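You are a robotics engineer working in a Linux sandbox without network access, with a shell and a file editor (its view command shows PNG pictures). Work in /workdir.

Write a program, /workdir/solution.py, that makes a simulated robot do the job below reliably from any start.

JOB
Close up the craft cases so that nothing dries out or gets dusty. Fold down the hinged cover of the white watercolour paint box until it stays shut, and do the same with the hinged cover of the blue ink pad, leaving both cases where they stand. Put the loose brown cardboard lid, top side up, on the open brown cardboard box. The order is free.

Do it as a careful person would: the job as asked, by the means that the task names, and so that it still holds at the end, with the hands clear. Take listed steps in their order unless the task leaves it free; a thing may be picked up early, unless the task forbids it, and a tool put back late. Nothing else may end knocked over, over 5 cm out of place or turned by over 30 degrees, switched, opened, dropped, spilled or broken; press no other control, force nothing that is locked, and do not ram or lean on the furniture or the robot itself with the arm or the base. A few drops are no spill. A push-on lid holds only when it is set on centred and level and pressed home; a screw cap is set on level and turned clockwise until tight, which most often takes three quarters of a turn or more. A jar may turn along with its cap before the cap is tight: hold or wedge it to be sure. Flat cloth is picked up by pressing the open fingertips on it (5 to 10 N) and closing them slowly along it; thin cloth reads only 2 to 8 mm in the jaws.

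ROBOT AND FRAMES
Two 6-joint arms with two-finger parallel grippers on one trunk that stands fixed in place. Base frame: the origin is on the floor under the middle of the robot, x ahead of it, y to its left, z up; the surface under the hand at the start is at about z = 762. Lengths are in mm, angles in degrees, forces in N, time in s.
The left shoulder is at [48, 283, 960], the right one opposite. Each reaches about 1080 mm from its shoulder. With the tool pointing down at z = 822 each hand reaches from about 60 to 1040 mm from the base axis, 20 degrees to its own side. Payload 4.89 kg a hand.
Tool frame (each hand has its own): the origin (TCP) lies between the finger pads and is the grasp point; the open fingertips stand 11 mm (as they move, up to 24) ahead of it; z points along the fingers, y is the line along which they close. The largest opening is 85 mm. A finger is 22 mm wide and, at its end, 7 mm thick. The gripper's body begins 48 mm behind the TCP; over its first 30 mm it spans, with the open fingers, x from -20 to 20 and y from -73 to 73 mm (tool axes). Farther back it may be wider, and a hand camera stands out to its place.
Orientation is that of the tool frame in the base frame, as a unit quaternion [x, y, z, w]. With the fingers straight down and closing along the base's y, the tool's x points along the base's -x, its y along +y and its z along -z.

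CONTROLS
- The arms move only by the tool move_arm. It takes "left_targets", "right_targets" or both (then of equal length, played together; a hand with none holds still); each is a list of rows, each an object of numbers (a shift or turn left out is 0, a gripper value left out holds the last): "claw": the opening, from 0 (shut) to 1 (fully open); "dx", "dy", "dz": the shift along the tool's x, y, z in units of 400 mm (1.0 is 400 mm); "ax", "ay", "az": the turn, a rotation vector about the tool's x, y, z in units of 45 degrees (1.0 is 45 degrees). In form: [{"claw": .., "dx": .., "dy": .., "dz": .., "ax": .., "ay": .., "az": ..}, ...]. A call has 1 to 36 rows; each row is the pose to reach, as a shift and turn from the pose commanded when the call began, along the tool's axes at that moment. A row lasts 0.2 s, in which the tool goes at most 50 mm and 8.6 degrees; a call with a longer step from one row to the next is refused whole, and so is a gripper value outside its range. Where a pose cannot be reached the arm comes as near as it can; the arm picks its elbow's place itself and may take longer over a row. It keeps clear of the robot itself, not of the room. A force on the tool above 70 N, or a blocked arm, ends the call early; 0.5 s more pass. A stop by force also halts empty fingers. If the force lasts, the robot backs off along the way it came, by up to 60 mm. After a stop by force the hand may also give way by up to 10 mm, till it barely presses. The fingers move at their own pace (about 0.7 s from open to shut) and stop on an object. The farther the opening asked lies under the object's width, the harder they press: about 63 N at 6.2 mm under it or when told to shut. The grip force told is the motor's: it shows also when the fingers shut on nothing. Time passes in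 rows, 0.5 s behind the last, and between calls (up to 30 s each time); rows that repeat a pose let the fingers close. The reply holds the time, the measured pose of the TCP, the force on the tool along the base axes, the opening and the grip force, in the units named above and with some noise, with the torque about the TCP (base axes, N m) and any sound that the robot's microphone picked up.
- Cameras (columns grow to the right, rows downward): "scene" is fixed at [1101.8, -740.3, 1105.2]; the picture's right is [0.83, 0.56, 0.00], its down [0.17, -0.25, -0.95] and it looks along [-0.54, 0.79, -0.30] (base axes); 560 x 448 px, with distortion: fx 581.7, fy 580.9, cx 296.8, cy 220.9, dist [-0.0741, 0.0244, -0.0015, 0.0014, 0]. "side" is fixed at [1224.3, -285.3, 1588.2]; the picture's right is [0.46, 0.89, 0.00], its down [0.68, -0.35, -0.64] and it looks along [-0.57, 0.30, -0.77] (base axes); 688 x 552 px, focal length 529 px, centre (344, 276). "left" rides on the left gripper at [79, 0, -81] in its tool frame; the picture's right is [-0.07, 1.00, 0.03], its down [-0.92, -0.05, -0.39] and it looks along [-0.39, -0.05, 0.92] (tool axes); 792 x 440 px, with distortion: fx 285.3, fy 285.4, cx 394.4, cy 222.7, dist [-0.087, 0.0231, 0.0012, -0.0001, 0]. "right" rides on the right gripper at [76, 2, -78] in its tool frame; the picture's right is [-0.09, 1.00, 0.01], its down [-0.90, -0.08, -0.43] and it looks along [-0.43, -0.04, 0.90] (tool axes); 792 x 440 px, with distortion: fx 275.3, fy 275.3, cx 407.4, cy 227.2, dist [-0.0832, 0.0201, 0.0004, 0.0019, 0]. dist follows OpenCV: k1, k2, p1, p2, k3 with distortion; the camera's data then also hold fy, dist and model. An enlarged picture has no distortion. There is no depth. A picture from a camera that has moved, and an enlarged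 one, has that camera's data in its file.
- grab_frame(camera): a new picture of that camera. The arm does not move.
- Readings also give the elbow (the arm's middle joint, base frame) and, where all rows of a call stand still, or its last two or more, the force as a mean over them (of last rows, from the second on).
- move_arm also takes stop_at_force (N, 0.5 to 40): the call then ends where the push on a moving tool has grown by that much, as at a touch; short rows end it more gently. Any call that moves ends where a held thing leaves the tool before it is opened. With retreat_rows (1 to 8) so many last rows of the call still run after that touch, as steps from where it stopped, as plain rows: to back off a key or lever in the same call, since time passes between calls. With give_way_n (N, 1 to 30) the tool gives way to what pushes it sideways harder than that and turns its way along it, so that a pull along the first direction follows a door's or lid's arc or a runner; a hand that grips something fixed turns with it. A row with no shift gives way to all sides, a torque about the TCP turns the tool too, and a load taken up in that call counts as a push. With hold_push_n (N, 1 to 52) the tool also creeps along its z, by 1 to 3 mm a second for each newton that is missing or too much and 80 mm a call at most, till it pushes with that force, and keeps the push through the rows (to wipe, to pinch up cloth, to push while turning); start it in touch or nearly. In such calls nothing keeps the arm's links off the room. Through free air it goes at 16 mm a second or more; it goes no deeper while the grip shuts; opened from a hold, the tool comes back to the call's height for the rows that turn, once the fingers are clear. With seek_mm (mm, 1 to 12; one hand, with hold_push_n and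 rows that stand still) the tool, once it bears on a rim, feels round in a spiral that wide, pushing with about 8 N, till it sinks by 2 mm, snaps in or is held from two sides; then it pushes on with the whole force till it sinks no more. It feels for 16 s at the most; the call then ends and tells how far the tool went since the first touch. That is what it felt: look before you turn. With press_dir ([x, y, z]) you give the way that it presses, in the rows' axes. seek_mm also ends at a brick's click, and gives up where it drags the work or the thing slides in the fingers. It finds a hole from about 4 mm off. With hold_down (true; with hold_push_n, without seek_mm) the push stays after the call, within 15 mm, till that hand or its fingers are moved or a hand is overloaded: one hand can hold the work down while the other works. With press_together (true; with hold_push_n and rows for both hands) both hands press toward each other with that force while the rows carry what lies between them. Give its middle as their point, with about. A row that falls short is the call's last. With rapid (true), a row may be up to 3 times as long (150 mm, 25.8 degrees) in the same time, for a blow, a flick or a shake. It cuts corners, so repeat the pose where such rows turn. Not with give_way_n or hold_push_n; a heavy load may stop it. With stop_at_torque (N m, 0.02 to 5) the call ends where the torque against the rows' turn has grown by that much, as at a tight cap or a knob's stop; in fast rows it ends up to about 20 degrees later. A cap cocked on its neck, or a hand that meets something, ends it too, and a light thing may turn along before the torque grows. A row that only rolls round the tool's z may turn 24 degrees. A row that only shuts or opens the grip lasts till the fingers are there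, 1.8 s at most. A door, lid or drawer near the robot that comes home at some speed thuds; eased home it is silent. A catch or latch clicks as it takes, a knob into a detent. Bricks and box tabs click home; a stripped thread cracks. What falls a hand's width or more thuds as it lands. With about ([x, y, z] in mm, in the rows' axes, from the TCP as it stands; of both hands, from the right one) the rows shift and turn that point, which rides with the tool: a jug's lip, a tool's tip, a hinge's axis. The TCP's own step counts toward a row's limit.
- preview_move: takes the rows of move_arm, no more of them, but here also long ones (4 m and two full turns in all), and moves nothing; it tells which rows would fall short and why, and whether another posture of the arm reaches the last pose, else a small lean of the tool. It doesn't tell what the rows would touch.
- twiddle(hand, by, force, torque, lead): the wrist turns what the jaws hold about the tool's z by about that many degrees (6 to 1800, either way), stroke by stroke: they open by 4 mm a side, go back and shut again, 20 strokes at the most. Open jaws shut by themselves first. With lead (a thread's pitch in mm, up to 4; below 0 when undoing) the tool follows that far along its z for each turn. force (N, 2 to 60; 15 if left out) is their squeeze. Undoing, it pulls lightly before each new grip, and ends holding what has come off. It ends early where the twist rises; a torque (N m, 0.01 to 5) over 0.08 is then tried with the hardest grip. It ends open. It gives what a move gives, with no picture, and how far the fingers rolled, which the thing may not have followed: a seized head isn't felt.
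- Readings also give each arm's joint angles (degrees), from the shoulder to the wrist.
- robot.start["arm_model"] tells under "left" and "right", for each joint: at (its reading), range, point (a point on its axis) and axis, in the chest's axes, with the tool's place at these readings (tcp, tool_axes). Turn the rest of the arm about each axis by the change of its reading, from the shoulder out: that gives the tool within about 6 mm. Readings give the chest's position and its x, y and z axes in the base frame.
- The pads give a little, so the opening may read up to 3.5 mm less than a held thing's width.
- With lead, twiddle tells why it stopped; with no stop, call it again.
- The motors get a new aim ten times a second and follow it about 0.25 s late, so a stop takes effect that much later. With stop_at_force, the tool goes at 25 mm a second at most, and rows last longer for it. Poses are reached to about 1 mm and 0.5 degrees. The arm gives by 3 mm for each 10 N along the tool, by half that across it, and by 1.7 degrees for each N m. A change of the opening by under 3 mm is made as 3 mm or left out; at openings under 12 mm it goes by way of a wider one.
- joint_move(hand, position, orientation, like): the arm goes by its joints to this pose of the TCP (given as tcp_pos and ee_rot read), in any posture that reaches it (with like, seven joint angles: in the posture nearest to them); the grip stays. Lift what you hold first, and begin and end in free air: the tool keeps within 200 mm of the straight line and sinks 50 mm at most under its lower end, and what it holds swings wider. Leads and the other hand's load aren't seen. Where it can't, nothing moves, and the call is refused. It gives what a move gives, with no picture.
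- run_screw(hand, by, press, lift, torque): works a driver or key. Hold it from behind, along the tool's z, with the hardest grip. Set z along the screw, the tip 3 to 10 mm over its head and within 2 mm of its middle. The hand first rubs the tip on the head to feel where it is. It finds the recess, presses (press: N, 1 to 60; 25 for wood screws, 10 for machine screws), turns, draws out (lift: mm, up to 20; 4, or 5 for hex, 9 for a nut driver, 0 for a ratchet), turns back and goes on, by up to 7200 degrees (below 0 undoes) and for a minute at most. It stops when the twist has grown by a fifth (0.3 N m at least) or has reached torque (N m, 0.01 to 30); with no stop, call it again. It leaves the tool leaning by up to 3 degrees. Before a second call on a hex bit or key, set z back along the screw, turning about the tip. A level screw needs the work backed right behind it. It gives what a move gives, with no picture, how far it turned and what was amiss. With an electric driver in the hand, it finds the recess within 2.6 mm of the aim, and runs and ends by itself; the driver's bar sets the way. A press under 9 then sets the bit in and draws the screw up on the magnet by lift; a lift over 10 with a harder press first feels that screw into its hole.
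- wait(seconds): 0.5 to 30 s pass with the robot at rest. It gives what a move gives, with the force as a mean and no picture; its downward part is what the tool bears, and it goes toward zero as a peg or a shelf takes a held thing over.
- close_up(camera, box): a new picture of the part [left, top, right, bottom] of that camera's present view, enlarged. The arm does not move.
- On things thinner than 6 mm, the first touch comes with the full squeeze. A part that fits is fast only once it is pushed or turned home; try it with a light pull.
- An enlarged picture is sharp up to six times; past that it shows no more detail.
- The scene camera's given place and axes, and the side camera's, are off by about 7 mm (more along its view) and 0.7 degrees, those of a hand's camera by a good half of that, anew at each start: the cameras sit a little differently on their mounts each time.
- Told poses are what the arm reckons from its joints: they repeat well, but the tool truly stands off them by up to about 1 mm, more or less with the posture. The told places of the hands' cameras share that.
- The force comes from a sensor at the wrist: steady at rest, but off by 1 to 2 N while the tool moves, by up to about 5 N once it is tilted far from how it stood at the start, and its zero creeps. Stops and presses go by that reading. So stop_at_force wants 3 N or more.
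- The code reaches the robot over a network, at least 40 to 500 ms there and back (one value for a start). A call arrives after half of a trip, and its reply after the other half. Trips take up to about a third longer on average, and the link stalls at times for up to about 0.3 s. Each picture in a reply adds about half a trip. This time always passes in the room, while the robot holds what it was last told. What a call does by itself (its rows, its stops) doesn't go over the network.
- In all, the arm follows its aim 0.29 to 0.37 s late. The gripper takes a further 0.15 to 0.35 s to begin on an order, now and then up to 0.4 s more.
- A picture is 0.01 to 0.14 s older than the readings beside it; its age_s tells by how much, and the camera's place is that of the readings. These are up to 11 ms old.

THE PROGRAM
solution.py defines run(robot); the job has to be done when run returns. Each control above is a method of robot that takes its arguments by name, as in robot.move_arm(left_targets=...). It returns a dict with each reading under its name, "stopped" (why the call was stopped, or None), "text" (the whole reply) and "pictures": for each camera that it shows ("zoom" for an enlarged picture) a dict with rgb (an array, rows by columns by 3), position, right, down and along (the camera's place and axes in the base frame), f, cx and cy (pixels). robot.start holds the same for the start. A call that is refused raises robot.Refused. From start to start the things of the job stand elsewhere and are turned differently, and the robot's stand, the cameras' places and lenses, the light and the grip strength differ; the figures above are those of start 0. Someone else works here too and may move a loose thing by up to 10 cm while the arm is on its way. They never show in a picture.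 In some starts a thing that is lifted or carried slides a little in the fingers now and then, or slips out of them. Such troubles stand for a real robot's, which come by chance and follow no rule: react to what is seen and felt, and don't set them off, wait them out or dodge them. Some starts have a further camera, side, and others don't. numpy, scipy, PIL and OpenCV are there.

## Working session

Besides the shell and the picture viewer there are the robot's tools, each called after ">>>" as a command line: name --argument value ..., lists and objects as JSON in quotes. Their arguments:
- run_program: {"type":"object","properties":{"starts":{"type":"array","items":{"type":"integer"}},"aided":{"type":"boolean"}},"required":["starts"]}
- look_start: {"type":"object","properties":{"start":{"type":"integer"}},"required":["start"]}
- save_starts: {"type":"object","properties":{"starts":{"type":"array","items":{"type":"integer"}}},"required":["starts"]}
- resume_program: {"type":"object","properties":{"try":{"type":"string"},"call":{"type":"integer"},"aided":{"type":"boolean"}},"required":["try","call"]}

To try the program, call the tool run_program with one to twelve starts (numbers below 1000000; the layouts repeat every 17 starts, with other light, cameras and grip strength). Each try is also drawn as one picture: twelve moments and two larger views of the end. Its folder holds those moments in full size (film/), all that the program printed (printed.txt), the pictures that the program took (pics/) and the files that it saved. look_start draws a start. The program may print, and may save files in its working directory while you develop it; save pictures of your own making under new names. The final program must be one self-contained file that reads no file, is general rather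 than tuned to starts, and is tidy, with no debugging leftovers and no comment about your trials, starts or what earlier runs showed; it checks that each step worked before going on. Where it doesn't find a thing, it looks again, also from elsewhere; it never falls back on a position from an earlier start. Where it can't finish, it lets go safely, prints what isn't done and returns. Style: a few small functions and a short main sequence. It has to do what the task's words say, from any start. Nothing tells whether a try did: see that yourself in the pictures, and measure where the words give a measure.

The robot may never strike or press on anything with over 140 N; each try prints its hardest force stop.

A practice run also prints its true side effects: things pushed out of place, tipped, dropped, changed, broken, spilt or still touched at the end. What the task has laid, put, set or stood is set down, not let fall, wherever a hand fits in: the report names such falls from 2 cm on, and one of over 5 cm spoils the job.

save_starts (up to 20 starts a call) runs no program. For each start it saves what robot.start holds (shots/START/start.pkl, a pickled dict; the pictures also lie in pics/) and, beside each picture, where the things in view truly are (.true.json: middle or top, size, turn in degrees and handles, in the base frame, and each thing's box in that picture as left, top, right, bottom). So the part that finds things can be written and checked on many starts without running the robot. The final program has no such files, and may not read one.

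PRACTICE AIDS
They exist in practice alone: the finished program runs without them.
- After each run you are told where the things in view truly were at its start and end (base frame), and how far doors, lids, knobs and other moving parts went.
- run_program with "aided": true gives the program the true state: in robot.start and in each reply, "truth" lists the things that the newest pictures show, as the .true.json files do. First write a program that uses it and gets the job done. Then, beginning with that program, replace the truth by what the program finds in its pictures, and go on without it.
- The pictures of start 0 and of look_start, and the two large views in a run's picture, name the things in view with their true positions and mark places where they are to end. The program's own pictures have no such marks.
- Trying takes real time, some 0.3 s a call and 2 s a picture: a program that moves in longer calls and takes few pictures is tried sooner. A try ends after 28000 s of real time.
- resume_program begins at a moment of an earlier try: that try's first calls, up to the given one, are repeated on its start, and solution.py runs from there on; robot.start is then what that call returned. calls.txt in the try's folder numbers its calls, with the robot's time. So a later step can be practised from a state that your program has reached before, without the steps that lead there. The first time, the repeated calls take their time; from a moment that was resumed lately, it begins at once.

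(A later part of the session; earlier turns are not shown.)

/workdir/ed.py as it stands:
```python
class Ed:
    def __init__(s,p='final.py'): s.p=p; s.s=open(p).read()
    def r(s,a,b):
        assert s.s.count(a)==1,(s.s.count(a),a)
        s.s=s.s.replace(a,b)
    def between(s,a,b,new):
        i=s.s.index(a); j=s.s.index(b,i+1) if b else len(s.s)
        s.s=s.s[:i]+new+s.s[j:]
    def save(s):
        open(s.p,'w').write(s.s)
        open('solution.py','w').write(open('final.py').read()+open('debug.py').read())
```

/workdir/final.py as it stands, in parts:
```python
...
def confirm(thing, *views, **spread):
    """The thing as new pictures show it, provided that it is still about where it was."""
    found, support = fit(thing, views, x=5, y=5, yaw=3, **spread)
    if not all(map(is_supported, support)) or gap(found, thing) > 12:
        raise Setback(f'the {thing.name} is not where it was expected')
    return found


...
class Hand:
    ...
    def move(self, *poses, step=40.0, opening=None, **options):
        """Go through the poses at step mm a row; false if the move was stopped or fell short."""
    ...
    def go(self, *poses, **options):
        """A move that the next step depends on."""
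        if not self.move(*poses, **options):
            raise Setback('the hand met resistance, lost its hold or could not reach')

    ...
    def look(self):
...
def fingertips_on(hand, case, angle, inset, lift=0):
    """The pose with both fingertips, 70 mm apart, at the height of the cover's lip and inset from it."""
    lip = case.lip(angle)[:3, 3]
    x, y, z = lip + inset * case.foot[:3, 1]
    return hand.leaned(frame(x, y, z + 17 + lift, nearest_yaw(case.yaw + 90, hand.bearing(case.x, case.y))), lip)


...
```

```bash
cd /workdir && cat -n final.py | sed -n 380,760p
```

```text
   380	        """A move that the next step depends on."""
   381	        if not self.move(*poses, **options):
   382	            raise Setback('the hand met resistance, lost its hold or could not reach')
   383	
   384	    def ease(self, *poses, step=4.0, force=4.0):
   385	        """Move slowly where nothing should resist."""
   386	        self.go(*poses, step=step, stop_at_force=force)
   387	
   388	    def grip(self, opening):
   389	        self.move(self.aim, opening=opening)
   390	        if abs(self.read('opening') - opening) > 1.5:  # the fingers may begin late
   391	            self.move(self.aim)
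   392	
   393	    def withdraw(self):
   394	        """Back off along the fingers, then rise clear of everything on the table."""
   395	        if self.aim[2, 3] < ROUGH_TABLE + 140:
   396	            back = self.aim @ frame(z=50)
   397	            self.move(back, step=12)
   398	            above = frame(back[0, 3], back[1, 3], ROUGH_TABLE + 190, numbers(back)[3])
   399	            self.move(self.leaned(above, above[:3, 3]))
   400	
   401	    def park(self):
   402	        self.withdraw()
   403	        rest = frame(450, 1.25 * self.shoulder[1], 1020)
   404	        if norm(self.aim - rest) > 10:
   405	            self.move(rest, opening=FULLY_OPEN)
   406	
   407	    def distance(self, x, y):
   408	        return np.hypot(x - self.shoulder[0], y - self.shoulder[1])
   409	
   410	    def bearing(self, x, y):
   411	        return np.degrees(np.arctan2(y - self.shoulder[1], x - self.shoulder[0]))
   412	
   413	    def reaches(self, pose):
   414	        x, y, z = carry(pose, np.array([0, 0, 242])) - self.shoulder
   415	        return np.hypot(np.sqrt(max(x * x + y * y - 134 ** 2, 0)) - 100, z) < 803
   416	
   417	    def leaned(self, pose, pivot, least=0):
   418	        """The pose, leaned about pivot toward the robot until the wrist is within the arm's reach."""
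   419	        outward = frame(*pivot, self.bearing(*pivot[:2]))
   420	        poses = (outward @ frame(pitch=-angle) @ inv(outward) @ pose for angle in range(least, 50, 2))
   421	        return next(filter(self.reaches, poses), pose)
   422	
   423	    def look(self):
   424	        picture = self.robot.grab_frame(camera=self.side)['pictures'][self.side]
   425	        spread = self.read('opening') / 2
   426	        tip = np.interp(spread, [0, 22, 42], [25, 22, 13])
   427	        parts = [(0, -80, (21, 75, 32))]
   428	        for side in (-1, 1):
   429	            parts += [(side * (spread + 9), tip - 25, (14, 11, 25)), (side * (spread + 15), -50, (21, 25, 25))]
   430	        gripper = [(self.pose @ frame(y=y, z=-ahead), np.array(half)) for y, ahead, half in parts]
   431	        return View(picture, self.mount, gripper)
   432	
   433	    def look_at(self, point, distance, turn, pitch):
   434	        camera = frame(*point, self.bearing(*point[:2]) + turn, pitch - 15) @ frame(z=distance, pitch=15)
   435	        self.move(self.leaned(camera @ frame(*-self.eye), point, 8 if turn else 0), opening=FULLY_OPEN)
   436	        return self.look()
   437	
   438	
   439	def nearest_hand(hands, *things):
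   440	    """The hand that reaches the things best; the other one gets out of its way."""
   441	    chosen, other = sorted(hands, key=lambda hand: max(hand.distance(thing.x, thing.y) for thing in things))
   442	    other.park()
   443	    return chosen
   444	
   445	
   446	# Finding
   447	
   448	def survey(hands, lookouts):
   449	    """Pictures of the table from high above."""
   450	    for hand in hands:
   451	        hand.park()
   452	    views = []
   453	    for x, y in lookouts:
   454	        hand = min(hands, key=lambda hand: hand.distance(x, y))
   455	        hand.move(frame(x, y, 1080))
   456	        views.append(hand.look())
   457	    return views
   458	
   459	
   460	def places_to_try(hands, thing):
   461	    """Where the thing was last seen, then whatever looks like it in new pictures from more and more places."""
   462	    if thing.x:
   463	        yield thing
   464	    for lookouts in (LOOKOUTS, MORE_LOOKOUTS):
   465	        yield from sightings(replace(thing, z=ROUGH_TABLE), survey(hands, lookouts))[:3]
   466	
   467	
   468	def measure(hand, thing):
   469	    """The thing as three close pictures show it, or None. It is looked at twice if it moves meanwhile."""
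   470	    point = thing.top[:3, 3] + [0, 0, 30 * thing.hinged]
   471	    for rank in (0, 0, 1):
   472	        side = np.copysign(90, numbers(hand.aim)[3] - hand.bearing(*point[:2]))
   473	        views = [hand.look_at(point, 310, side, 15)]
   474	        places = sightings(thing, views, 170, point)
   475	        if len(places) <= rank:
   476	            break
   477	        point[:2] = places[rank].x, places[rank].y
   478	        views += [hand.look_at(point, 200, 0, -18), hand.look_at(point, 190, -side, 15)]
   479	        found = recognise(places[rank], views)
   480	        if found:
   481	            return found
   482	    return None
   483	
   484	
   485	def locate(hands, thing, *others):
   486	    """The hand to use for the things, and the first one as it stands now."""
   487	    for place in places_to_try(hands, thing):
   488	        hand = nearest_hand(hands, place, *others)
   489	        found = measure(hand, place)
   490	        if found:
   491	            return hand, found
   492	    raise GiveUp(f'the {thing.name} was not found')
   493	
   494	
   495	# The hinged covers
   496	
   497	def bend_cover(hand, case):
   498	    """Take the upright cover loosely between the fingers and turn it, so that the case is not shoved along."""
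   499	    half_turn = nearest_yaw(case.yaw, hand.bearing(case.x, case.y)) - case.yaw
   500	
   501	    def fork(angle, back=0):
   502	        pose = case.lip(angle) @ frame(z=-4.5, roll=106) @ frame(z=back - 7, yaw=half_turn)
   503	        return hand.leaned(pose, pose[:3, 3])
   504	
   505	    hand.go(fork(case.cover, 80), fork(case.cover, 45), opening=45)
   506	    case = confirm(case, hand.look(), cover=2)
   507	    hand.ease(fork(case.cover), step=5)
   508	    hand.grip(12.5)
   509	    try:
   510	        hand.ease(*[fork(angle) for angle in np.linspace(case.cover, 60, 9)], step=3, force=7)
   511	    finally:
   512	        hand.grip(25)
   513	    hand.go(fork(60, 50), step=10)
   514	    return replace(case, cover=60)
   515	
   516	
   517	def fingertips_on(hand, case, angle, inset, lift=0):
   518	    """The pose with both fingertips, 70 mm apart, at the height of the cover's lip and inset from it."""
   519	    lip = case.lip(angle)[:3, 3]
   520	    x, y, z = lip + inset * case.foot[:3, 1]
   521	    return hand.leaned(frame(x, y, z + 17 + lift, nearest_yaw(case.yaw + 90, hand.bearing(case.x, case.y))), lip)
   522	
   523	
   524	def lay_cover(hand, case):
   525	    """Push the leaning cover down until it rests on its catch."""
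   526	    angles = np.linspace(case.cover + 15, 12, 7)
   527	    hand.go(fingertips_on(hand, case, angles[0], 22, 30), opening=70)
   528	    hand.ease(*[fingertips_on(hand, case, angle, 22, -angle / 6) for angle in angles], step=5, force=7)
   529	
   530	
   531	def latch_cover(hand, case):
   532	    """Press on the lip harder and harder until the catch clicks; the spread fingers cushion the snap."""
   533	    hand.go(fingertips_on(hand, case, case.cover, 6, 30), opening=70)
   534	    case = confirm(case, hand.look())
   535	    hand.move(fingertips_on(hand, case, case.cover, 6, 6), fingertips_on(hand, case, 0, 6, -3), step=3, stop_at_force=3)
   536	    for force in (12, 24, 35, 43, 49, 54, 59, 61):
   537	        if 'click' in str(hand.reply.get('heard')):
   538	            break
   539	        shift = (hand.read('contact_force') - [0, 0, force]) / [5, 5, 2.4]
   540	        hand.move(frame(*shift) @ hand.aim, step=1.5)
   541	
   542	
   543	def shut_case(hands, case):
   544	    pressed = False
   545	    for attempt in range(TRIES + 1):
   546	        hand, case = locate(hands, case)
   547	        if case.cover < 1.7 and pressed:
   548	            return
   549	        if attempt == TRIES or case.cover > 140:
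   550	            raise GiveUp(f'its cover is still open by {case.cover:.0f} degrees')
   551	        try:
   552	            if case.cover > 20:
   553	                lay_cover(hand, bend_cover(hand, case) if case.cover > 68 else case)
   554	            else:
   555	                latch_cover(hand, case)
   556	                pressed = True
   557	        except Setback as setback:
   558	            print(f'Looking again: {setback}.')
   559	        hand.withdraw()
   560	
   561	
   562	# The cardboard lid
   563	
   564	def pinch(hand, opening):
   565	    """The grip force at this opening. The gripper only takes steps of over 3 mm."""
   566	    hand.grip(opening + 3.2)
   567	    hand.grip(opening)
   568	    return hand.read('finger_force')
   569	
   570	
   571	def squeeze_lightly(hand, width):
   572	    """Narrow the grip until the fingers just hold the lid, and tell its width."""
   573	    for opening in np.arange(width + 0.75, width - 3.4, -0.25):
   574	        force = pinch(hand, opening)
   575	        if force > 0.6:
   576	            opening -= np.interp(force, [0.7, 1.1], [0.75, 0.25])
   577	            pinch(hand, opening)
   578	            return opening + 0.9
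   579	    raise Setback('the fingers did not feel the lid')
   580	
   581	
   582	def make_room(hand, lid, box):
   583	    """Where no finger fits between the lid and the box, push the lid past the box, to the middle of the arm's range."""
   584	    x, y, z = carry(inv(lid.top), box.outline()[0]).T
   585	    beside = x[(abs(y) < FULLY_OPEN / 2 + 13) & (z > 15)]
   586	    if np.any(abs(beside) < 16):
   587	        way = np.copysign(1, carry(inv(lid.top), hand.shoulder + [650, 0, 0])[0])
   588	        behind = lid.foot @ frame(x=-way * (lid.size[0] / 2 + 18), z=31)
   589	        hand.go(behind @ frame(z=60), opening=30)
   590	        hand.ease(behind, behind @ frame(x=way * (max(way * beside) + 35)))
   591	        raise Setback('the lid lay too close to the box')
   592	
   593	
   594	def easy_slant(hand, *tops):
   595	    """The least lean of the hand about its closing line at which it reaches over all these frames."""
   596	    slants = [frame(pitch=-angle) for angle in range(0, 45, 4)]
   597	    return next((slant for slant in slants if all(hand.reaches(top @ slant @ frame(z=70)) for top in tops)), frame())
   598	
   599	
   600	def pick_lid(hand, lid, slant):
   601	    """Take the lid by its long sides; gives the lid as it is then held."""
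   602	    hand.go(lid.top @ slant @ frame(z=70), opening=FULLY_OPEN)
   603	    views = [hand.look()]
   604	    for height in (22, 2):
   605	        lid = confirm(lid, *views, z=3, scale=0.02)
   606	        hand.ease(lid.top @ slant @ frame(z=height), force=3)
   607	        views.append(hand.look())
   608	    lid = confirm(lid, *views, z=3, scale=0.02)
   609	    x, y, z, yaw, pitch, _ = numbers(inv(hand.pose) @ lid.foot)
   610	    if abs(y) > 4 or abs(yaw) > 6:
   611	        raise Setback('the lid is not between the fingers')
   612	    scale = squeeze_lightly(hand, lid.size[1]) / lid.usual_size[1]
   613	    return replace(lid, all_edges=True, scale=scale).put(hand.pose @ frame(x, 0, z, pitch=pitch))
   614	
   615	
   616	def find_in_hand(lid, view):
   617	    """The held lid as the picture shows it; it may have slid or tipped between the fingers."""
   618	    spread = {'first_reach': 3, 'z': 3, 'pitch': 5, 'roll': 1}
   619	    fits = [fit(lid.put(lid.foot @ frame(x, 0, z, pitch=pitch)), [view], x=3, y=3, yaw=2, **spread)
   620	            for x, z, pitch in product(range(-12, 13, 4), (0, -4), (0, -8, 8))]
   621	    return confirm(max(fits, key=evidence)[0], view, **spread)
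   622	
   623	
   624	def seat_lid(hand, lid, box, in_hand):
   625	    """Hook one corner of the lid over the box, draw it snug, then level the lid and lower it."""
   626	    corner = frame(-lid.size[0] / 2 + 3, lid.size[1] / 2 - 3)
   627	
   628	    def held(tilt, out, height):
   629	        return box.top @ corner @ frame(-out, out, height, 0, -4.2 * tilt, -5.7 * tilt) @ inv(corner) @ inv(in_hand)
   630	
   631	    hand.go(held(1, 3, 5), step=8)
   632	    hand.ease(held(1, 3, -4.5), step=3, force=3)
   633	    hand.ease(held(1, -1.5, -4.5), held(1, -0.5, -4.5), held(0, -0.5, -4.5), step=2)
   634	    hand.move(held(0, -0.5, 2.5 - lid.size[2]), step=1.5, stop_at_force=3)
   635	
   636	
   637	def put_back(hand, box, spot, in_hand):
   638	    """Lift the held lid off the box and set it down on the table."""
   639	    lifted = frame(z=box.top[2, 3] + 10 - (hand.aim @ in_hand)[2, 3]) @ hand.aim
   640	    down = frame(spot.x, spot.y, spot.z, nearest_yaw(spot.yaw, 0)) @ inv(in_hand)
   641	    if hand.move(lifted, step=10) and hand.move(frame(z=box.size[2] + 7) @ down, step=25):
   642	        hand.move(down, step=4, stop_at_force=3)
   643	
   644	
   645	def fit_lid(hand, lid, box, free_spot):
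   646	    """Carry the lid low to the box and seat it; if that fails while it is held, set it down again."""
   647	    lid = lid.put(lid.foot @ frame(yaw=nearest_yaw(lid.yaw, hand.bearing(lid.x, lid.y)) - lid.yaw))
   648	    box = replace(box, yaw=nearest_yaw(box.yaw, 0.75 * hand.bearing(box.x, box.y) + 0.25 * lid.yaw))
   649	    make_room(hand, lid, box)
   650	    half_over = frame(x=40, z=7)
   651	    lid = pick_lid(hand, lid, easy_slant(hand, lid.top, box.top @ half_over))
   652	    in_hand, box = inv(hand.pose) @ lid.foot, replace(box, scale=lid.scale, all_edges=True)
   653	    try:
   654	        hand.go(frame(z=max(box.top[2, 3] + 7 - lid.z, 20)) @ hand.aim, step=10)
   655	        hand.go(box.top @ half_over @ inv(in_hand), step=25)
   656	        view = hand.look()
   657	        held = find_in_hand(lid.put(hand.pose @ in_hand), view)
   658	        view.screens += held.blocks()
   659	        seat_lid(hand, held, confirm(box, view, z=3), inv(hand.pose) @ held.foot)
   660	    except Setback:
   661	        if 'left the tool' not in str(hand.reply['stopped']):
   662	            put_back(hand, box, free_spot, in_hand)
   663	        raise
   664	
   665	
   666	def is_level(lid):
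   667	    return np.hypot(lid.pitch, lid.roll) < 3
   668	
   669	
   670	def is_seated(lid, box):
   671	    """Whether the lid is level with its rim down over the box, which may have been shifted meanwhile."""
   672	    sunk = (box.top[2, 3] - lid.z) / lid.size[2]
   673	    return is_level(lid) and 0.45 < sunk < 1.2 and gap(lid, box) < 120 and lid.scale > 0.94 * box.scale
   674	
   675	
   676	def cap_box(hands, lid, box):
   677	    free_spot = lid
   678	    for attempt in range(TRIES + 1):
   679	        hand, lid = locate(hands, lid, box)
   680	        if is_seated(lid, box):
   681	            return
   682	        if attempt == TRIES:
   683	            raise GiveUp('the lid does not sit on the box')
   684	        if is_level(lid) and lid.z < box.z + 15:
   685	            free_spot = lid
   686	            hand, box = locate(hands, replace(box, scale=lid.scale), lid)
   687	        try:
   688	            fit_lid(hand, lid, box, free_spot)
   689	        except Setback as setback:
   690	            print(f'Looking again: {setback}.')
   691	        finally:
   692	            hand.grip(FULLY_OPEN)
   693	        lid = replace(lid, x=hand.pose[0, 3], y=hand.pose[1, 3], z=box.z + 15)
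   694	        hand.withdraw()
   695	
   696	
   697	def run(robot):
   698	    hands = [Hand(robot, 'left'), Hand(robot, 'right')]
   699	    views = survey(hands, LOOKOUTS)
   700	    for task, things in ((shut_case, [INK_PAD]), (shut_case, [PAINT_BOX]), (cap_box, [LID, BOX])):
   701	        try:
   702	            task(hands, *[(sightings(thing, views) or [thing])[0] for thing in things])
   703	        except (GiveUp, robot.Refused) as reason:
   704	            print(f'Not done: the {things[-1].name} is not closed ({reason}).')
   705	    for hand in hands:
   706	        hand.park()
```

```bash
cd /workdir && python - <<'EOF'
from ed import Ed
e=Ed()
e.r("""    hand.go(fingertips_on(hand, case, case.cover, 6, 30), opening=70)
    case = confirm(case, hand.look())
    hand.move(fingertips_on(hand, case, case.cover, 6, 6), fingertips_on(hand, case, 0, 6, -3), step=3, stop_at_force=3)
""","""    hand.go(fingertips_on(hand, case, case.cover, 7, 30), opening=70)
    confirm(case, hand.look())
    hand.move(fingertips_on(hand, case, case.cover, 7, 6), fingertips_on(hand, case, 0, 7, -3), step=3, stop_at_force=3)
""")
e.save()
EOF
OMP_NUM_THREADS=1 python dry.py 0 6 2>&1 | tail -15; cp final.py solution.py; awk 'length>120' solution.py | wc -l; python -m pyflakes solution.py 2>&1 | head
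```

```text
[ -34.  -13.   22.   85.   73. -100.] [ 45.  72. 135. 210. 116.  73.] 382.44613980053794 913.4262948364353
0
python3.13: No module named pyflakes
```

>>> run_program --starts '[5100,5101,5102,5103,5104,5105,5106,5107,5108]'

```text
start 5100: the program ran to its end; ended at 326 s after 137 calls; force stops 0; side effects: none; picture: runs/046_start5100/film.png
truly, at the start (base frame, mm): gift box lid middle [809.0, 428.0, 770.0], turned -82.0 degrees; gift box middle [818.0, 58.0, 782.0], turned -8.0 degrees; ink pad lid middle [832.0, -368.0, 805.0], turned to 100.2 degrees (shut 0.0, open 180.0); paint box lid middle [850.0, -118.0, 803.0], turned to 100.5 degrees (shut 0.0, open 180.0); ink pad middle [786.0, -364.0, 769.0], turned -95.0 degrees; paint box middle [806.0, -115.0, 768.0], turned -95.0 degrees; pen cap middle [959.0, 229.0, 768.0], turned -176.0 degrees
truly, at the end (base frame, mm): gift box lid middle [819.0, 57.0, 798.0], turned -8.0 degrees; gift box middle [819.0, 57.0, 782.0], turned -8.0 degrees; ink pad lid middle [787.0, -364.0, 776.0], turned to -0.0 degrees (shut 0.0, open 180.0); paint box lid middle [807.0, -115.0, 776.0], turned to -0.0 degrees (shut 0.0, open 180.0); ink pad middle [788.0, -364.0, 769.0], turned -94.0 degrees
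truly, parts that move: ink pad lid turns from 0 (shut) to 180 (open) degrees: 100.2 at the start, -0 to 100.9 on the way, -0 at the end; paint box lid turns from 0 (shut) to 180 (open) degrees: 100.5 at the start, -0 to 101.5 on the way, -0 at the end; glue stick knob turns from 0 (shut) to 360 (open) degrees: -0 at the start, -0 to -0 on the way, -0 at the end; peg's sprung half turns from 0 (shut) to 14 (open) degrees: -0 at the start, -0 to -0 on the way, -0 at the end; lamp switch turns from -12 (shut) to 12 (open) degrees: 12 at the start, 12 to 12 on the way, 12 at the end; lamp head turns from -20 (shut) to 70 (open) degrees: 27.6 at the start, 27.6 to 27.6 on the way, 27.6 at the end; peg's sprung half turns from 0 (shut) to 14 (open) degrees: -0 at the start, -0 to -0 on the way, -0 at the end; peg's sprung half turns from 0 (shut) to 14 (open) degrees: -0 at the start, -0 to -0 on the way, -0 at the end

start 5101: the program ran to its end; ended at 300 s after 140 calls; force stops 0; side effects: none; picture: runs/046_start5101/film.png
truly, at the start (base frame, mm): gift box lid middle [810.0, 596.0, 776.0], turned -128.0 degrees; gift box middle [714.0, 382.0, 788.0], turned -125.0 degrees; ink pad lid middle [873.0, -247.0, 811.0], turned to 100.2 degrees (shut 0.0, open 180.0); paint box lid middle [846.0, 1.0, 808.0], turned to 100.4 degrees (shut 0.0, open 180.0); ink pad middle [826.0, -252.0, 775.0], turned -85.0 degrees; felt pen middle [880.0, 415.0, 775.0], turned -166.0 degrees; pen cap middle [893.0, 363.0, 774.0], turned -166.0 degrees; paint box middle [803.0, -3.0, 774.0], turned -85.0 degrees; glue cap middle [1050.0, -301.0, 842.0], turned -85.0 degrees; paper circle middle [992.0, -387.0, 769.0], its own corners [[972.0, -370.0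, 769.0], [975.0, -408.0, 769.0], [1013.0, -404.0, 769.0], [1010.0, -366.0, 769.0]], 100% lying open; glue stick middle [1050.0, -301.0, 811.0], turned -85.0 degrees
truly, at the end (base frame, mm): gift box lid middle [715.0, 382.0, 804.0], turned -125.0 degrees; gift box middle [715.0, 382.0, 788.0], turned -125.0 degrees; ink pad lid middle [826.0, -252.0, 782.0], turned to -0.0 degrees (shut 0.0, open 180.0); paint box lid middle [804.0, -2.0, 782.0], turned to -0.0 degrees (shut 0.0, open 180.0)
truly, parts that move: ink pad lid turns from 0 (shut) to 180 (open) degrees: 100.2 at the start, -0 to 101.3 on the way, -0 at the end; paint box lid turns from 0 (shut) to 180 (open) degrees: 100.4 at the start, -0 to 102.6 on the way, -0 at the end; lamp head turns from -20 (shut) to 70 (open) degrees: 27.6 at the start, 27.6 to 27.6 on the way, 27.6 at the end; glue stick knob turns from 0 (shut) to 360 (open) degrees: -0 at the start, -0 to -0 on the way, -0 at the end; lamp switch turns from -12 (shut) to 12 (open) degrees: 12 at the start, 12 to 12 on the way, 12 at the end; peg's sprung half turns from 0 (shut) to 14 (open) degrees: -0 at the start, -0 to -0 on the way, -0 at the end; peg's sprung half turns from 0 (shut) to 14 (open) degrees: -0 at the start, -0 to -0 on the way, -0 at the end; peg's sprung half turns from 0 (shut) to 14 (open) degrees: -0 at the start, -0 to -0 on the way, -0 at the end

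start 5102: the program ran to its end; ended at 317 s after 138 calls; force stops 0; side effects: none; picture: runs/046_start5102/film.png
truly, at the start (base frame, mm): gift box lid middle [704.0, 306.0, 777.0], turned -85.0 degrees; gift box middle [647.0, -20.0, 789.0], turned -177.0 degrees; ink pad lid middle [851.0, -276.0, 812.0], turned to 100.2 degrees (shut 0.0, open 180.0); paint box lid middle [823.0, -27.0, 806.0], turned to 100.2 degrees (shut 0.0, open 180.0); ink pad middle [804.0, -280.0, 776.0], turned -85.0 degrees; paint box middle [783.0, -30.0, 774.0], turned -85.0 degrees; pen cap middle [877.0, 334.0, 775.0], turned -166.0 degrees
truly, at the end (base frame, mm): gift box lid middle [648.0, -21.0, 805.0], turned 3.0 degrees; gift box middle [648.0, -20.0, 789.0], turned -178.0 degrees; ink pad lid middle [805.0, -279.0, 782.0], turned to -0.0 degrees (shut 0.0, open 180.0); paint box lid middle [783.0, -31.0, 781.0], turned to -0.0 degrees (shut 0.0, open 180.0)
truly, parts that move: ink pad lid turns from 0 (shut) to 180 (open) degrees: 100.2 at the start, -0 to 101.6 on the way, -0 at the end; paint box lid turns from 0 (shut) to 180 (open) degrees: 100.2 at the start, -0 to 101.6 on the way, -0 at the end; peg's sprung half turns from 0 (shut) to 14 (open) degrees: -0 at the start, -0 to -0 on the way, -0 at the end; glue stick knob turns from 0 (shut) to 360 (open) degrees: -0 at the start, -0 to -0 on the way, -0 at the end; peg's sprung half turns from 0 (shut) to 14 (open) degrees: -0 at the start, -0 to -0 on the way, -0 at the end; peg's sprung half turns from 0 (shut) to 14 (open) degrees: -0 at the start, -0 to -0 on the way, -0 at the end; lamp switch turns from -12 (shut) to 12 (open) degrees: 12 at the start, 12 to 12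 on the way, 12 at the end

start 5103: the program ran to its end; ended at 375 s after 172 calls; force stops 0; side effects: none; picture: runs/046_start5103/film.png
truly, at the start (base frame, mm): gift box lid middle [804.0, 513.0, 768.0], turned -127.0 degrees; gift box middle [634.0, 218.0, 780.0], turned 57.0 degrees; ink pad lid middle [822.0, -348.0, 802.0], turned to 100.2 degrees (shut 0.0, open 180.0); paint box lid middle [830.0, -98.0, 801.0], turned to 100.8 degrees (shut 0.0, open 180.0); ink pad middle [775.0, -346.0, 766.0], turned -92.0 degrees; paint box middle [785.0, -97.0, 765.0], turned -92.0 degrees; felt pen middle [915.0, 308.0, 766.0], turned -173.0 degrees; pen cap middle [922.0, 254.0, 766.0], turned -173.0 degrees
truly, at the end (base frame, mm): gift box lid middle [641.0, 218.0, 796.0], turned -122.0 degrees; gift box middle [640.0, 218.0, 780.0], turned 58.0 degrees; ink pad lid middle [775.0, -347.0, 773.0], turned to -0.0 degrees (shut 0.0, open 180.0); paint box lid middle [784.0, -96.0, 773.0], turned to -0.0 degrees (shut 0.0, open 180.0); ink pad middle [776.0, -347.0, 766.0], turned -92.0 degrees
truly, parts that move: ink pad lid turns from 0 (shut) to 180 (open) degrees: 100.2 at the start, -0 to 100.5 on the way, -0 at the end; paint box lid turns from 0 (shut) to 180 (open) degrees: 100.8 at the start, -0 to 102.5 on the way, -0 at the end; glue stick knob turns from 0 (shut) to 360 (open) degrees: -0 at the start, -0 to -0 on the way, -0 at the end; lamp head turns from -20 (shut) to 70 (open) degrees: 27.6 at the start, 27.6 to 27.6 on the way, 27.6 at the end; peg's sprung half turns from 0 (shut) to 14 (open) degrees: -0 at the start, -0 to -0 on the way, -0 at the end; lamp switch turns from -12 (shut) to 12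 (open) degrees: 12 at the start, 12 to 12 on the way, 12 at the end; peg's sprung half turns from 0 (shut) to 14 (open) degrees: -0 at the start, -0 to -0 on the way, -0 at the end; peg's sprung half turns from 0 (shut) to 14 (open) degrees: -0 at the start, -0 to -0 on the way, -0 at the end

start 5104: the program ran to its end; ended at 361 s after 142 calls; force stops 0; side effects: none; picture: runs/046_start5104/film.png
truly, at the start (base frame, mm): gift box lid middle [802.0, 302.0, 764.0], turned 9.0 degrees; gift box middle [780.0, 129.0, 776.0], turned -160.0 degrees; ink pad lid middle [813.0, -334.0, 799.0], turned to 100.2 degrees (shut 0.0, open 180.0); paint box lid middle [819.0, -84.0, 798.0], turned to 101.2 degrees (shut 0.0, open 180.0); ink pad middle [766.0, -333.0, 763.0], turned -91.0 degrees; pen cap middle [905.0, 270.0, 762.0], turned -172.0 degrees; felt pen middle [897.0, 323.0, 762.0], turned -172.0 degrees; paint box middle [772.0, -83.0, 762.0], turned -91.0 degrees
truly, at the end (base frame, mm): gift box lid middle [781.0, 129.0, 792.0], turned 19.0 degrees; gift box middle [780.0, 129.0, 776.0], turned -161.0 degrees; ink pad lid middle [766.0, -333.0, 769.0], turned to -0.0 degrees (shut 0.0, open 180.0); paint box lid middle [773.0, -83.0, 770.0], turned to -0.0 degrees (shut 0.0, open 180.0)
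truly, parts that move: ink pad lid turns from 0 (shut) to 180 (open) degrees: 100.2 at the start, -0 to 101.7 on the way, -0 at the end; paint box lid turns from 0 (shut) to 180 (open) degrees: 101.2 at the start, -0 to 102.1 on the way, -0 at the end; lamp head turns from -20 (shut) to 70 (open) degrees: 27.6 at the start, 27.6 to 27.6 on the way, 27.6 at the end; glue stick knob turns from 0 (shut) to 360 (open) degrees: -0 at the start, -0 to -0 on the way, -0 at the end; peg's sprung half turns from 0 (shut) to 14 (open) degrees: -0 at the start, -0 to -0 on the way, -0 at the end; lamp switch turns from -12 (shut) to 12 (open) degrees: 12 at the start, 12 to 12 on the way, 12 at the end; peg's sprung half turns from 0 (shut) to 14 (open) degrees: -0 at the start, -0 to -0 on the way, -0 at the end; peg's sprung half turns from 0 (shut) to 14 (open) degrees: -0 at the start, -0 to -0 on the way, -0 at the end

start 5105: the program ran to its end; ended at 296 s after 135 calls; force stops 0; side effects: none; picture: runs/046_start5105/film.png
truly, at the start (base frame, mm): gift box lid middle [631.0, 419.0, 775.0], turned 3.0 degrees; gift box middle [741.0, 208.0, 787.0], turned 82.0 degrees; ink pad lid middle [797.0, -325.0, 810.0], turned to 100.2 degrees (shut 0.0, open 180.0); paint box lid middle [785.0, -75.0, 804.0], turned to 100.2 degrees (shut 0.0, open 180.0); ink pad middle [750.0, -326.0, 774.0], turned -89.0 degrees; pen cap middle [861.0, 282.0, 773.0], turned -170.0 degrees; felt pen middle [851.0, 335.0, 773.0], turned -170.0 degrees; peg's sprung half middle [960.0, 286.0, 777.0], turned to -0.0 degrees (shut 0.0, open 14.0); paint box middle [744.0, -76.0, 772.0], turned -89.0 degrees; clothes peg middle [959.0, 292.0, 771.0], turned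 -82.0 degrees; paper strip middle [1002.0, 180.0, 767.0], its own corners [[1140.0, 231.0, 768.0], [857.0, 154.0, 768.0], [865.0, 128.0, 767.0], [1147.0, 205.0, 768.0]], 100% lying open
truly, at the end (base frame, mm): gift box lid middle [740.0, 208.0, 803.0], turned -98.0 degrees; gift box middle [741.0, 207.0, 787.0], turned 82.0 degrees; ink pad lid middle [750.0, -327.0, 780.0], turned to -0.0 degrees (shut 0.0, open 180.0); paint box lid middle [744.0, -76.0, 779.0], turned to -0.0 degrees (shut 0.0, open 180.0); ink pad middle [752.0, -327.0, 774.0], turned -88.0 degrees
truly, parts that move: ink pad lid turns from 0 (shut) to 180 (open) degrees: 100.2 at the start, -0 to 101.6 on the way, -0 at the end; paint box lid turns from 0 (shut) to 180 (open) degrees: 100.2 at the start, -0 to 101.4 on the way, -0 at the end; peg's sprung half turns from 0 (shut) to 14 (open) degrees: -0 at the start, -0 to -0 on the way, -0 at the end; glue stick knob turns from 0 (shut) to 360 (open) degrees: -0 at the start, -0 to -0 on the way, -0 at the end; lamp head turns from -20 (shut) to 70 (open) degrees: 27.6 at the start, 27.6 to 27.6 on the way, 27.6 at the end; lamp switch turns from -12 (shut) to 12 (open) degrees: 12 at the start, 12 to 12 on the way, 12 at the end; peg's sprung half turns from 0 (shut) to 14 (open) degrees: -0 at the start, -0 to -0 on the way, -0 at the end; peg's sprung half turns from 0 (shut) to 14 (open) degrees: -0 at the start, -0 to -0 on the way, -0 at the end

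start 5106: the program ran to its end; ended at 365 s after 176 calls; force stops 0; side effects: none; picture: runs/046_start5106/film.png
truly, at the start (base frame, mm): gift box lid middle [744.0, 450.0, 774.0], turned -176.0 degrees; gift box middle [609.0, 86.0, 786.0], turned -110.0 degrees; ink pad lid middle [810.0, -237.0, 809.0], turned to 100.2 degrees (shut 0.0, open 180.0); paint box lid middle [798.0, 13.0, 807.0], turned to 100.6 degrees (shut 0.0, open 180.0); pen cap middle [864.0, 371.0, 772.0], turned -169.0 degrees; felt pen middle [853.0, 424.0, 772.0], turned -169.0 degrees; ink pad middle [763.0, -239.0, 773.0], turned -88.0 degrees; peg's sprung half middle [927.0, 409.0, 777.0], turned to -0.0 degrees (shut 0.0, open 14.0); clothes peg middle [923.0, 413.0, 770.0], turned -49.0 degrees; peg's sprung half middle [1004.0, 449.0, 777.0], turned to -0.0 degrees (shut 0.0, open 14.0); paint box middle [753.0, 11.0, 772.0], turned -88.0 degrees; paper strip middle [1007.0, 271.0, 767.0], its own corners [[1144.0, 325.0, 767.0], [862.0, 243.0, 767.0], [870.0, 218.0, 766.0], [1151.0, 299.0, 767.0]], 100% lying open; clothes peg middle [1006.0, 455.0, 770.0], turned -109.0 degrees; paper strip middle [1008.0, 253.0, 767.0], its own corners [[1150.0, 289.0, 767.0], [859.0, 240.0, 767.0], [865.0, 214.0, 769.0], [1158.0, 263.0, 767.0]], 100% lying open; paper strip middle [1014.0, 244.0, 767.0], its own corners [[1162.0, 258.0, 767.0], [865.0, 251.0, 768.0], [866.0, 226.0, 768.0], [1163.0, 236.0, 767.0]], 100% lying open; paper strip middle [1015.0, 217.0, 767.0], its own corners [[1163.0, 234.0, 767.0], [866.0, 225.0, 767.0], [867.0, 199.0, 767.0], [1164.0, 208.0, 767.0]], 100% lying open
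truly, at the end (base frame, mm): gift box lid middle [608.0, 86.0, 802.0], turned 70.0 degrees; gift box middle [608.0, 86.0, 786.0], turned -110.0 degrees; ink pad lid middle [764.0, -239.0, 779.0], turned to -0.0 degrees (shut 0.0, open 180.0); paint box lid middle [754.0, 11.0, 780.0], turned to -0.0 degrees (shut 0.0, open 180.0)
truly, parts that move: ink pad lid turns from 0 (shut) to 180 (open) degrees: 100.2 at the start, -0 to 100.9 on the way, -0 at the end; paint box lid turns from 0 (shut) to 180 (open) degrees: 100.6 at the start, -0 to 101.8 on the way, -0 at the end; peg's sprung half turns from 0 (shut) to 14 (open) degrees: -0 at the start, -0 to -0 on the way, -0 at the end; peg's sprung half turns from 0 (shut) to 14 (open) degrees: -0 at the start, -0 to -0 on the way, -0 at the end; peg's sprung half turns from 0 (shut) to 14 (open) degrees: -0 at the start, -0 to -0 on the way, -0 at the end; lamp head turns from -20 (shut) to 70 (open) degrees: 27.6 at the start, 27.6 to 27.6 on the way, 27.6 at the end; glue stick knob turns from 0 (shut) to 360 (open) degrees: -0 at the start, -0 to -0 on the way, -0 at the end; lamp switch turns from -12 (shut) to 12 (open) degrees: 12 at the start, 12 to 12 on the way, 12 at the end
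Looking again: the hand met resistance, lost its hold or could not reach.

start 5107: the program ran to its end; ended at 291 s after 137 calls; force stops 0; side effects: none; picture: runs/046_start5107/film.png
truly, at the start (base frame, mm): gift box lid middle [586.0, 379.0, 764.0], turned -62.0 degrees; gift box middle [639.0, 82.0, 776.0], turned 87.0 degrees; ink pad lid middle [831.0, -191.0, 799.0], turned to 100.2 degrees (shut 0.0, open 180.0); paint box lid middle [799.0, 57.0, 797.0], turned to 100.5 degrees (shut 0.0, open 180.0); ink pad middle [785.0, -197.0, 763.0], turned -83.0 degrees; pen cap middle [835.0, 419.0, 762.0], turned -164.0 degrees; paint box middle [754.0, 51.0, 762.0], turned -83.0 degrees; felt pen middle [820.0, 471.0, 762.0], turned -164.0 degrees; paper circle middle [954.0, -327.0, 756.0], its own corners [[933.0, -311.0, 756.0], [938.0, -348.0, 756.0], [976.0, -344.0, 756.0], [971.0, -306.0, 756.0]], 100% lying open; glue cap middle [1009.0, -240.0, 830.0], turned -83.0 degrees; paper strip middle [988.0, 314.0, 757.0], its own corners [[1128.0, 361.0, 757.0], [841.0, 288.0, 757.0], [849.0, 263.0, 759.0], [1137.0, 336.0, 756.0]], 100% lying open; paper strip middle [986.0, 331.0, 756.0], its own corners [[1118.0, 396.0, 757.0], [844.0, 291.0, 757.0], [854.0, 267.0, 756.0], [1128.0, 371.0, 757.0]], 100% lying open
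truly, at the end (base frame, mm): gift box lid middle [639.0, 82.0, 792.0], turned -93.0 degrees; gift box middle [639.0, 81.0, 776.0], turned 87.0 degrees; ink pad lid middle [786.0, -197.0, 769.0], turned to -0.0 degrees (shut 0.0, open 180.0); paint box lid middle [754.0, 51.0, 769.0], turned to -0.0 degrees (shut 0.0, open 180.0)
truly, parts that move: ink pad lid turns from 0 (shut) to 180 (open) degrees: 100.2 at the start, -0 to 101.2 on the way, -0 at the end; paint box lid turns from 0 (shut) to 180 (open) degrees: 100.5 at the start, -0 to 101.1 on the way, -0 at the end; peg's sprung half turns from 0 (shut) to 14 (open) degrees: -0 at the start, -0 to -0 on the way, -0 at the end; glue stick knob turns from 0 (shut) to 360 (open) degrees: -0 at the start, -0 to -0 on the way, -0 at the end; peg's sprung half turns from 0 (shut) to 14 (open) degrees: -0 at the start, -0 to -0 on the way, -0 at the end; peg's sprung half turns from 0 (shut) to 14 (open) degrees: -0 at the start, -0 to -0 on the way, -0 at the end; lamp switch turns from -12 (shut) to 12 (open) degrees: 12 at the start, 12 to 12 on the way, 12 at the end

start 5108: the program ran to its end; ended at 331 s after 133 calls; force stops 0; side effects: none; picture: runs/046_start5108/film.png
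truly, at the start (base frame, mm): gift box lid middle [814.0, 330.0, 766.0], turned 23.0 degrees; gift box middle [749.0, 430.0, 778.0], turned -178.0 degrees; ink pad lid middle [885.0, -237.0, 801.0], turned to 100.2 degrees (shut 0.0, open 180.0); paint box lid middle [862.0, 12.0, 798.0], turned to 100.4 degrees (shut 0.0, open 180.0); ink pad middle [839.0, -241.0, 765.0], turned -85.0 degrees; paper circle middle [1003.0, -379.0, 758.0], its own corners [[982.0, -361.0, 758.0], [985.0, -399.0, 758.0], [1023.0, -396.0, 758.0], [1020.0, -358.0, 758.0]], 100% lying open; glue cap middle [1061.0, -294.0, 832.0], turned -85.0 degrees
truly, at the end (base frame, mm): gift box lid middle [750.0, 429.0, 794.0], turned 2.0 degrees; gift box middle [751.0, 430.0, 778.0], turned -178.0 degrees; ink pad lid middle [838.0, -241.0, 771.0], turned to -0.0 degrees (shut 0.0, open 180.0); paint box lid middle [819.0, 8.0, 771.0], turned to -0.0 degrees (shut 0.0, open 180.0)
truly, parts that move: ink pad lid turns from 0 (shut) to 180 (open) degrees: 100.2 at the start, -0 to 101.4 on the way, -0 at the end; paint box lid turns from 0 (shut) to 180 (open) degrees: 100.4 at the start, -0 to 102.7 on the way, -0 at the end; lamp head turns from -20 (shut) to 70 (open) degrees: 27.6 at the start, 27.6 to 27.6 on the way, 27.6 at the end; glue stick knob turns from 0 (shut) to 360 (open) degrees: -0 at the start, -0 to -0 on the way, -0 at the end; peg's sprung half turns from 0 (shut) to 14 (open) degrees: -0 at the start, -0 to -0 on the way, -0 at the end; peg's sprung half turns from 0 (shut) to 14 (open) degrees: -0 at the start, -0 to -0 on the way, -0 at the end; peg's sprung half turns from 0 (shut) to 14 (open) degrees: -0 at the start, -0 to -0 on the way, -0 at the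 end; lamp switch turns from -12 (shut) to 12 (open) degrees: 12 at the start, 12 to 12 on the way, 12 at the end
```

```bash
cd /workdir && cmp final.py solution.py && echo same; ls runs/046_start5106; cut -c1-220 runs/046_start5106/calls.txt | sed -n 1,180p
```

```text
same
calls.txt
film
film.png
pics
printed.txt
solution.py
1 2.3 s move_arm
2 4.2 s move_arm
3 6.9 s move_arm
4 6.9 s grab_frame
5 9.1 s move_arm
6 9.2 s grab_frame
7 13.6 s move_arm
8 13.7 s grab_frame
9 16.5 s move_arm
10 16.5 s grab_frame
11 18.5 s move_arm
12 18.5 s grab_frame
13 22.8 s move_arm
14 25.9 s move_arm
15 26.0 s grab_frame
16 29.9 s move_arm
17 30.0 s grab_frame
18 33.6 s move_arm
19 33.6 s grab_frame
20 38.5 s move_arm
21 38.7 s grab_frame
22 41.2 s move_arm
23 42.7 s move_arm
24 46.8 s move_arm
25 48.1 s move_arm
26 50.0 s move_arm
27 54.3 s move_arm
28 60.4 s move_arm
29 62.1 s move_arm
30 63.6 s move_arm
31 66.9 s move_arm
32 66.9 s grab_frame
33 70.9 s move_arm
34 70.9 s grab_frame
35 74.5 s move_arm
36 74.5 s grab_frame
37 81.5 s move_arm
38 81.5 s grab_frame
39 84.9 s move_arm
40 86.8 s move_arm
41 88.0 s move_arm
42 91.3 s move_arm
43 91.4 s grab_frame
44 95.3 s move_arm
45 95.4 s grab_frame
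46 98.9 s move_arm
47 99.0 s grab_frame
48 105.5 s move_arm
49 107.0 s move_arm
50 110.3 s move_arm
51 114.6 s move_arm
52 114.7 s grab_frame
53 118.8 s move_arm
54 118.8 s grab_frame
55 123.2 s move_arm
56 123.3 s grab_frame
57 128.8 s move_arm
58 128.9 s grab_frame
59 131.4 s move_arm
60 132.9 s move_arm
61 137.0 s move_arm
62 138.3 s move_arm
63 140.2 s move_arm
64 144.5 s move_arm
65 150.6 s move_arm
66 152.2 s move_arm
67 153.5 s move_arm
68 156.2 s move_arm
69 156.3 s grab_frame
70 160.2 s move_arm
71 160.3 s grab_frame
72 163.8 s move_arm
73 163.9 s grab_frame
74 171.4 s move_arm
75 171.5 s grab_frame
76 174.7 s move_arm
77 176.2 s move_arm
78 177.9 s move_arm
79 179.6 s move_arm
80 180.8 s move_arm
81 183.5 s move_arm
82 183.6 s grab_frame
83 187.5 s move_arm
84 187.6 s grab_frame
85 191.1 s move_arm
86 191.2 s grab_frame
87 201.8 s move_arm
88 201.9 s grab_frame
89 205.9 s move_arm
90 205.9 s grab_frame
91 209.7 s move_arm
92 209.7 s grab_frame
93 216.0 s move_arm
94 216.0 s grab_frame
95 220.0 s move_arm
96 220.1 s grab_frame
97 223.6 s move_arm
98 223.6 s grab_frame
99 229.7 s move_arm
100 229.8 s grab_frame
101 232.9 s move_arm
102 233.0 s grab_frame
103 234.7 s move_arm
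104 234.8 s grab_frame
105 236.4 s move_arm
106 237.9 s move_arm
107 239.4 s move_arm
108 240.9 s move_arm
109 242.4 s move_arm
110 243.9 s move_arm
111 245.4 s move_arm
112 246.9 s move_arm
113 248.7 s move_arm
114 252.9 s move_arm
115 253.0 s grab_frame
116 255.7 s move_arm
117 257.3 s move_arm
118 258.2 s move_arm
119 262.1 s move_arm
120 265.2 s move_arm
121 266.5 s move_arm
122 268.1 s move_arm
123 269.4 s move_arm
124 272.9 s move_arm
125 273.0 s grab_frame
126 276.9 s move_arm
127 277.0 s grab_frame
128 280.7 s move_arm
129 280.8 s grab_frame
130 286.8 s move_arm
131 286.9 s grab_frame
132 290.6 s move_arm
133 290.7 s grab_frame
134 294.4 s move_arm
135 294.5 s grab_frame
136 298.7 s move_arm
137 298.7 s grab_frame
138 301.9 s move_arm
139 301.9 s grab_frame
140 303.8 s move_arm
141 303.9 s grab_frame
142 305.5 s move_arm
143 307.0 s move_arm
144 308.5 s move_arm
145 310.0 s move_arm
146 311.5 s move_arm
147 313.0 s move_arm
148 314.7 s move_arm
149 316.2 s move_arm
150 317.7 s move_arm
151 319.2 s move_arm
152 320.7 s move_arm
153 322.2 s move_arm
154 323.7 s move_arm
155 325.2 s move_arm
156 326.7 s move_arm
157 328.2 s move_arm
158 329.9 s move_arm
159 334.2 s move_arm
160 334.2 s grab_frame
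161 336.9 s move_arm
162 338.4 s move_arm
163 341.1 s move_arm
164 343.0 s move_arm
165 344.3 s move_arm
166 346.0 s move_arm
167 347.3 s move_arm
168 349.0 s move_arm
169 349.0 s grab_frame
170 352.7 s move_arm
171 352.8 s grab_frame
172 356.5 s move_arm
173 356.6 s grab_frame
174 361.3 s move_arm
175 362.5 s move_arm
176 365.4 s move_arm
```

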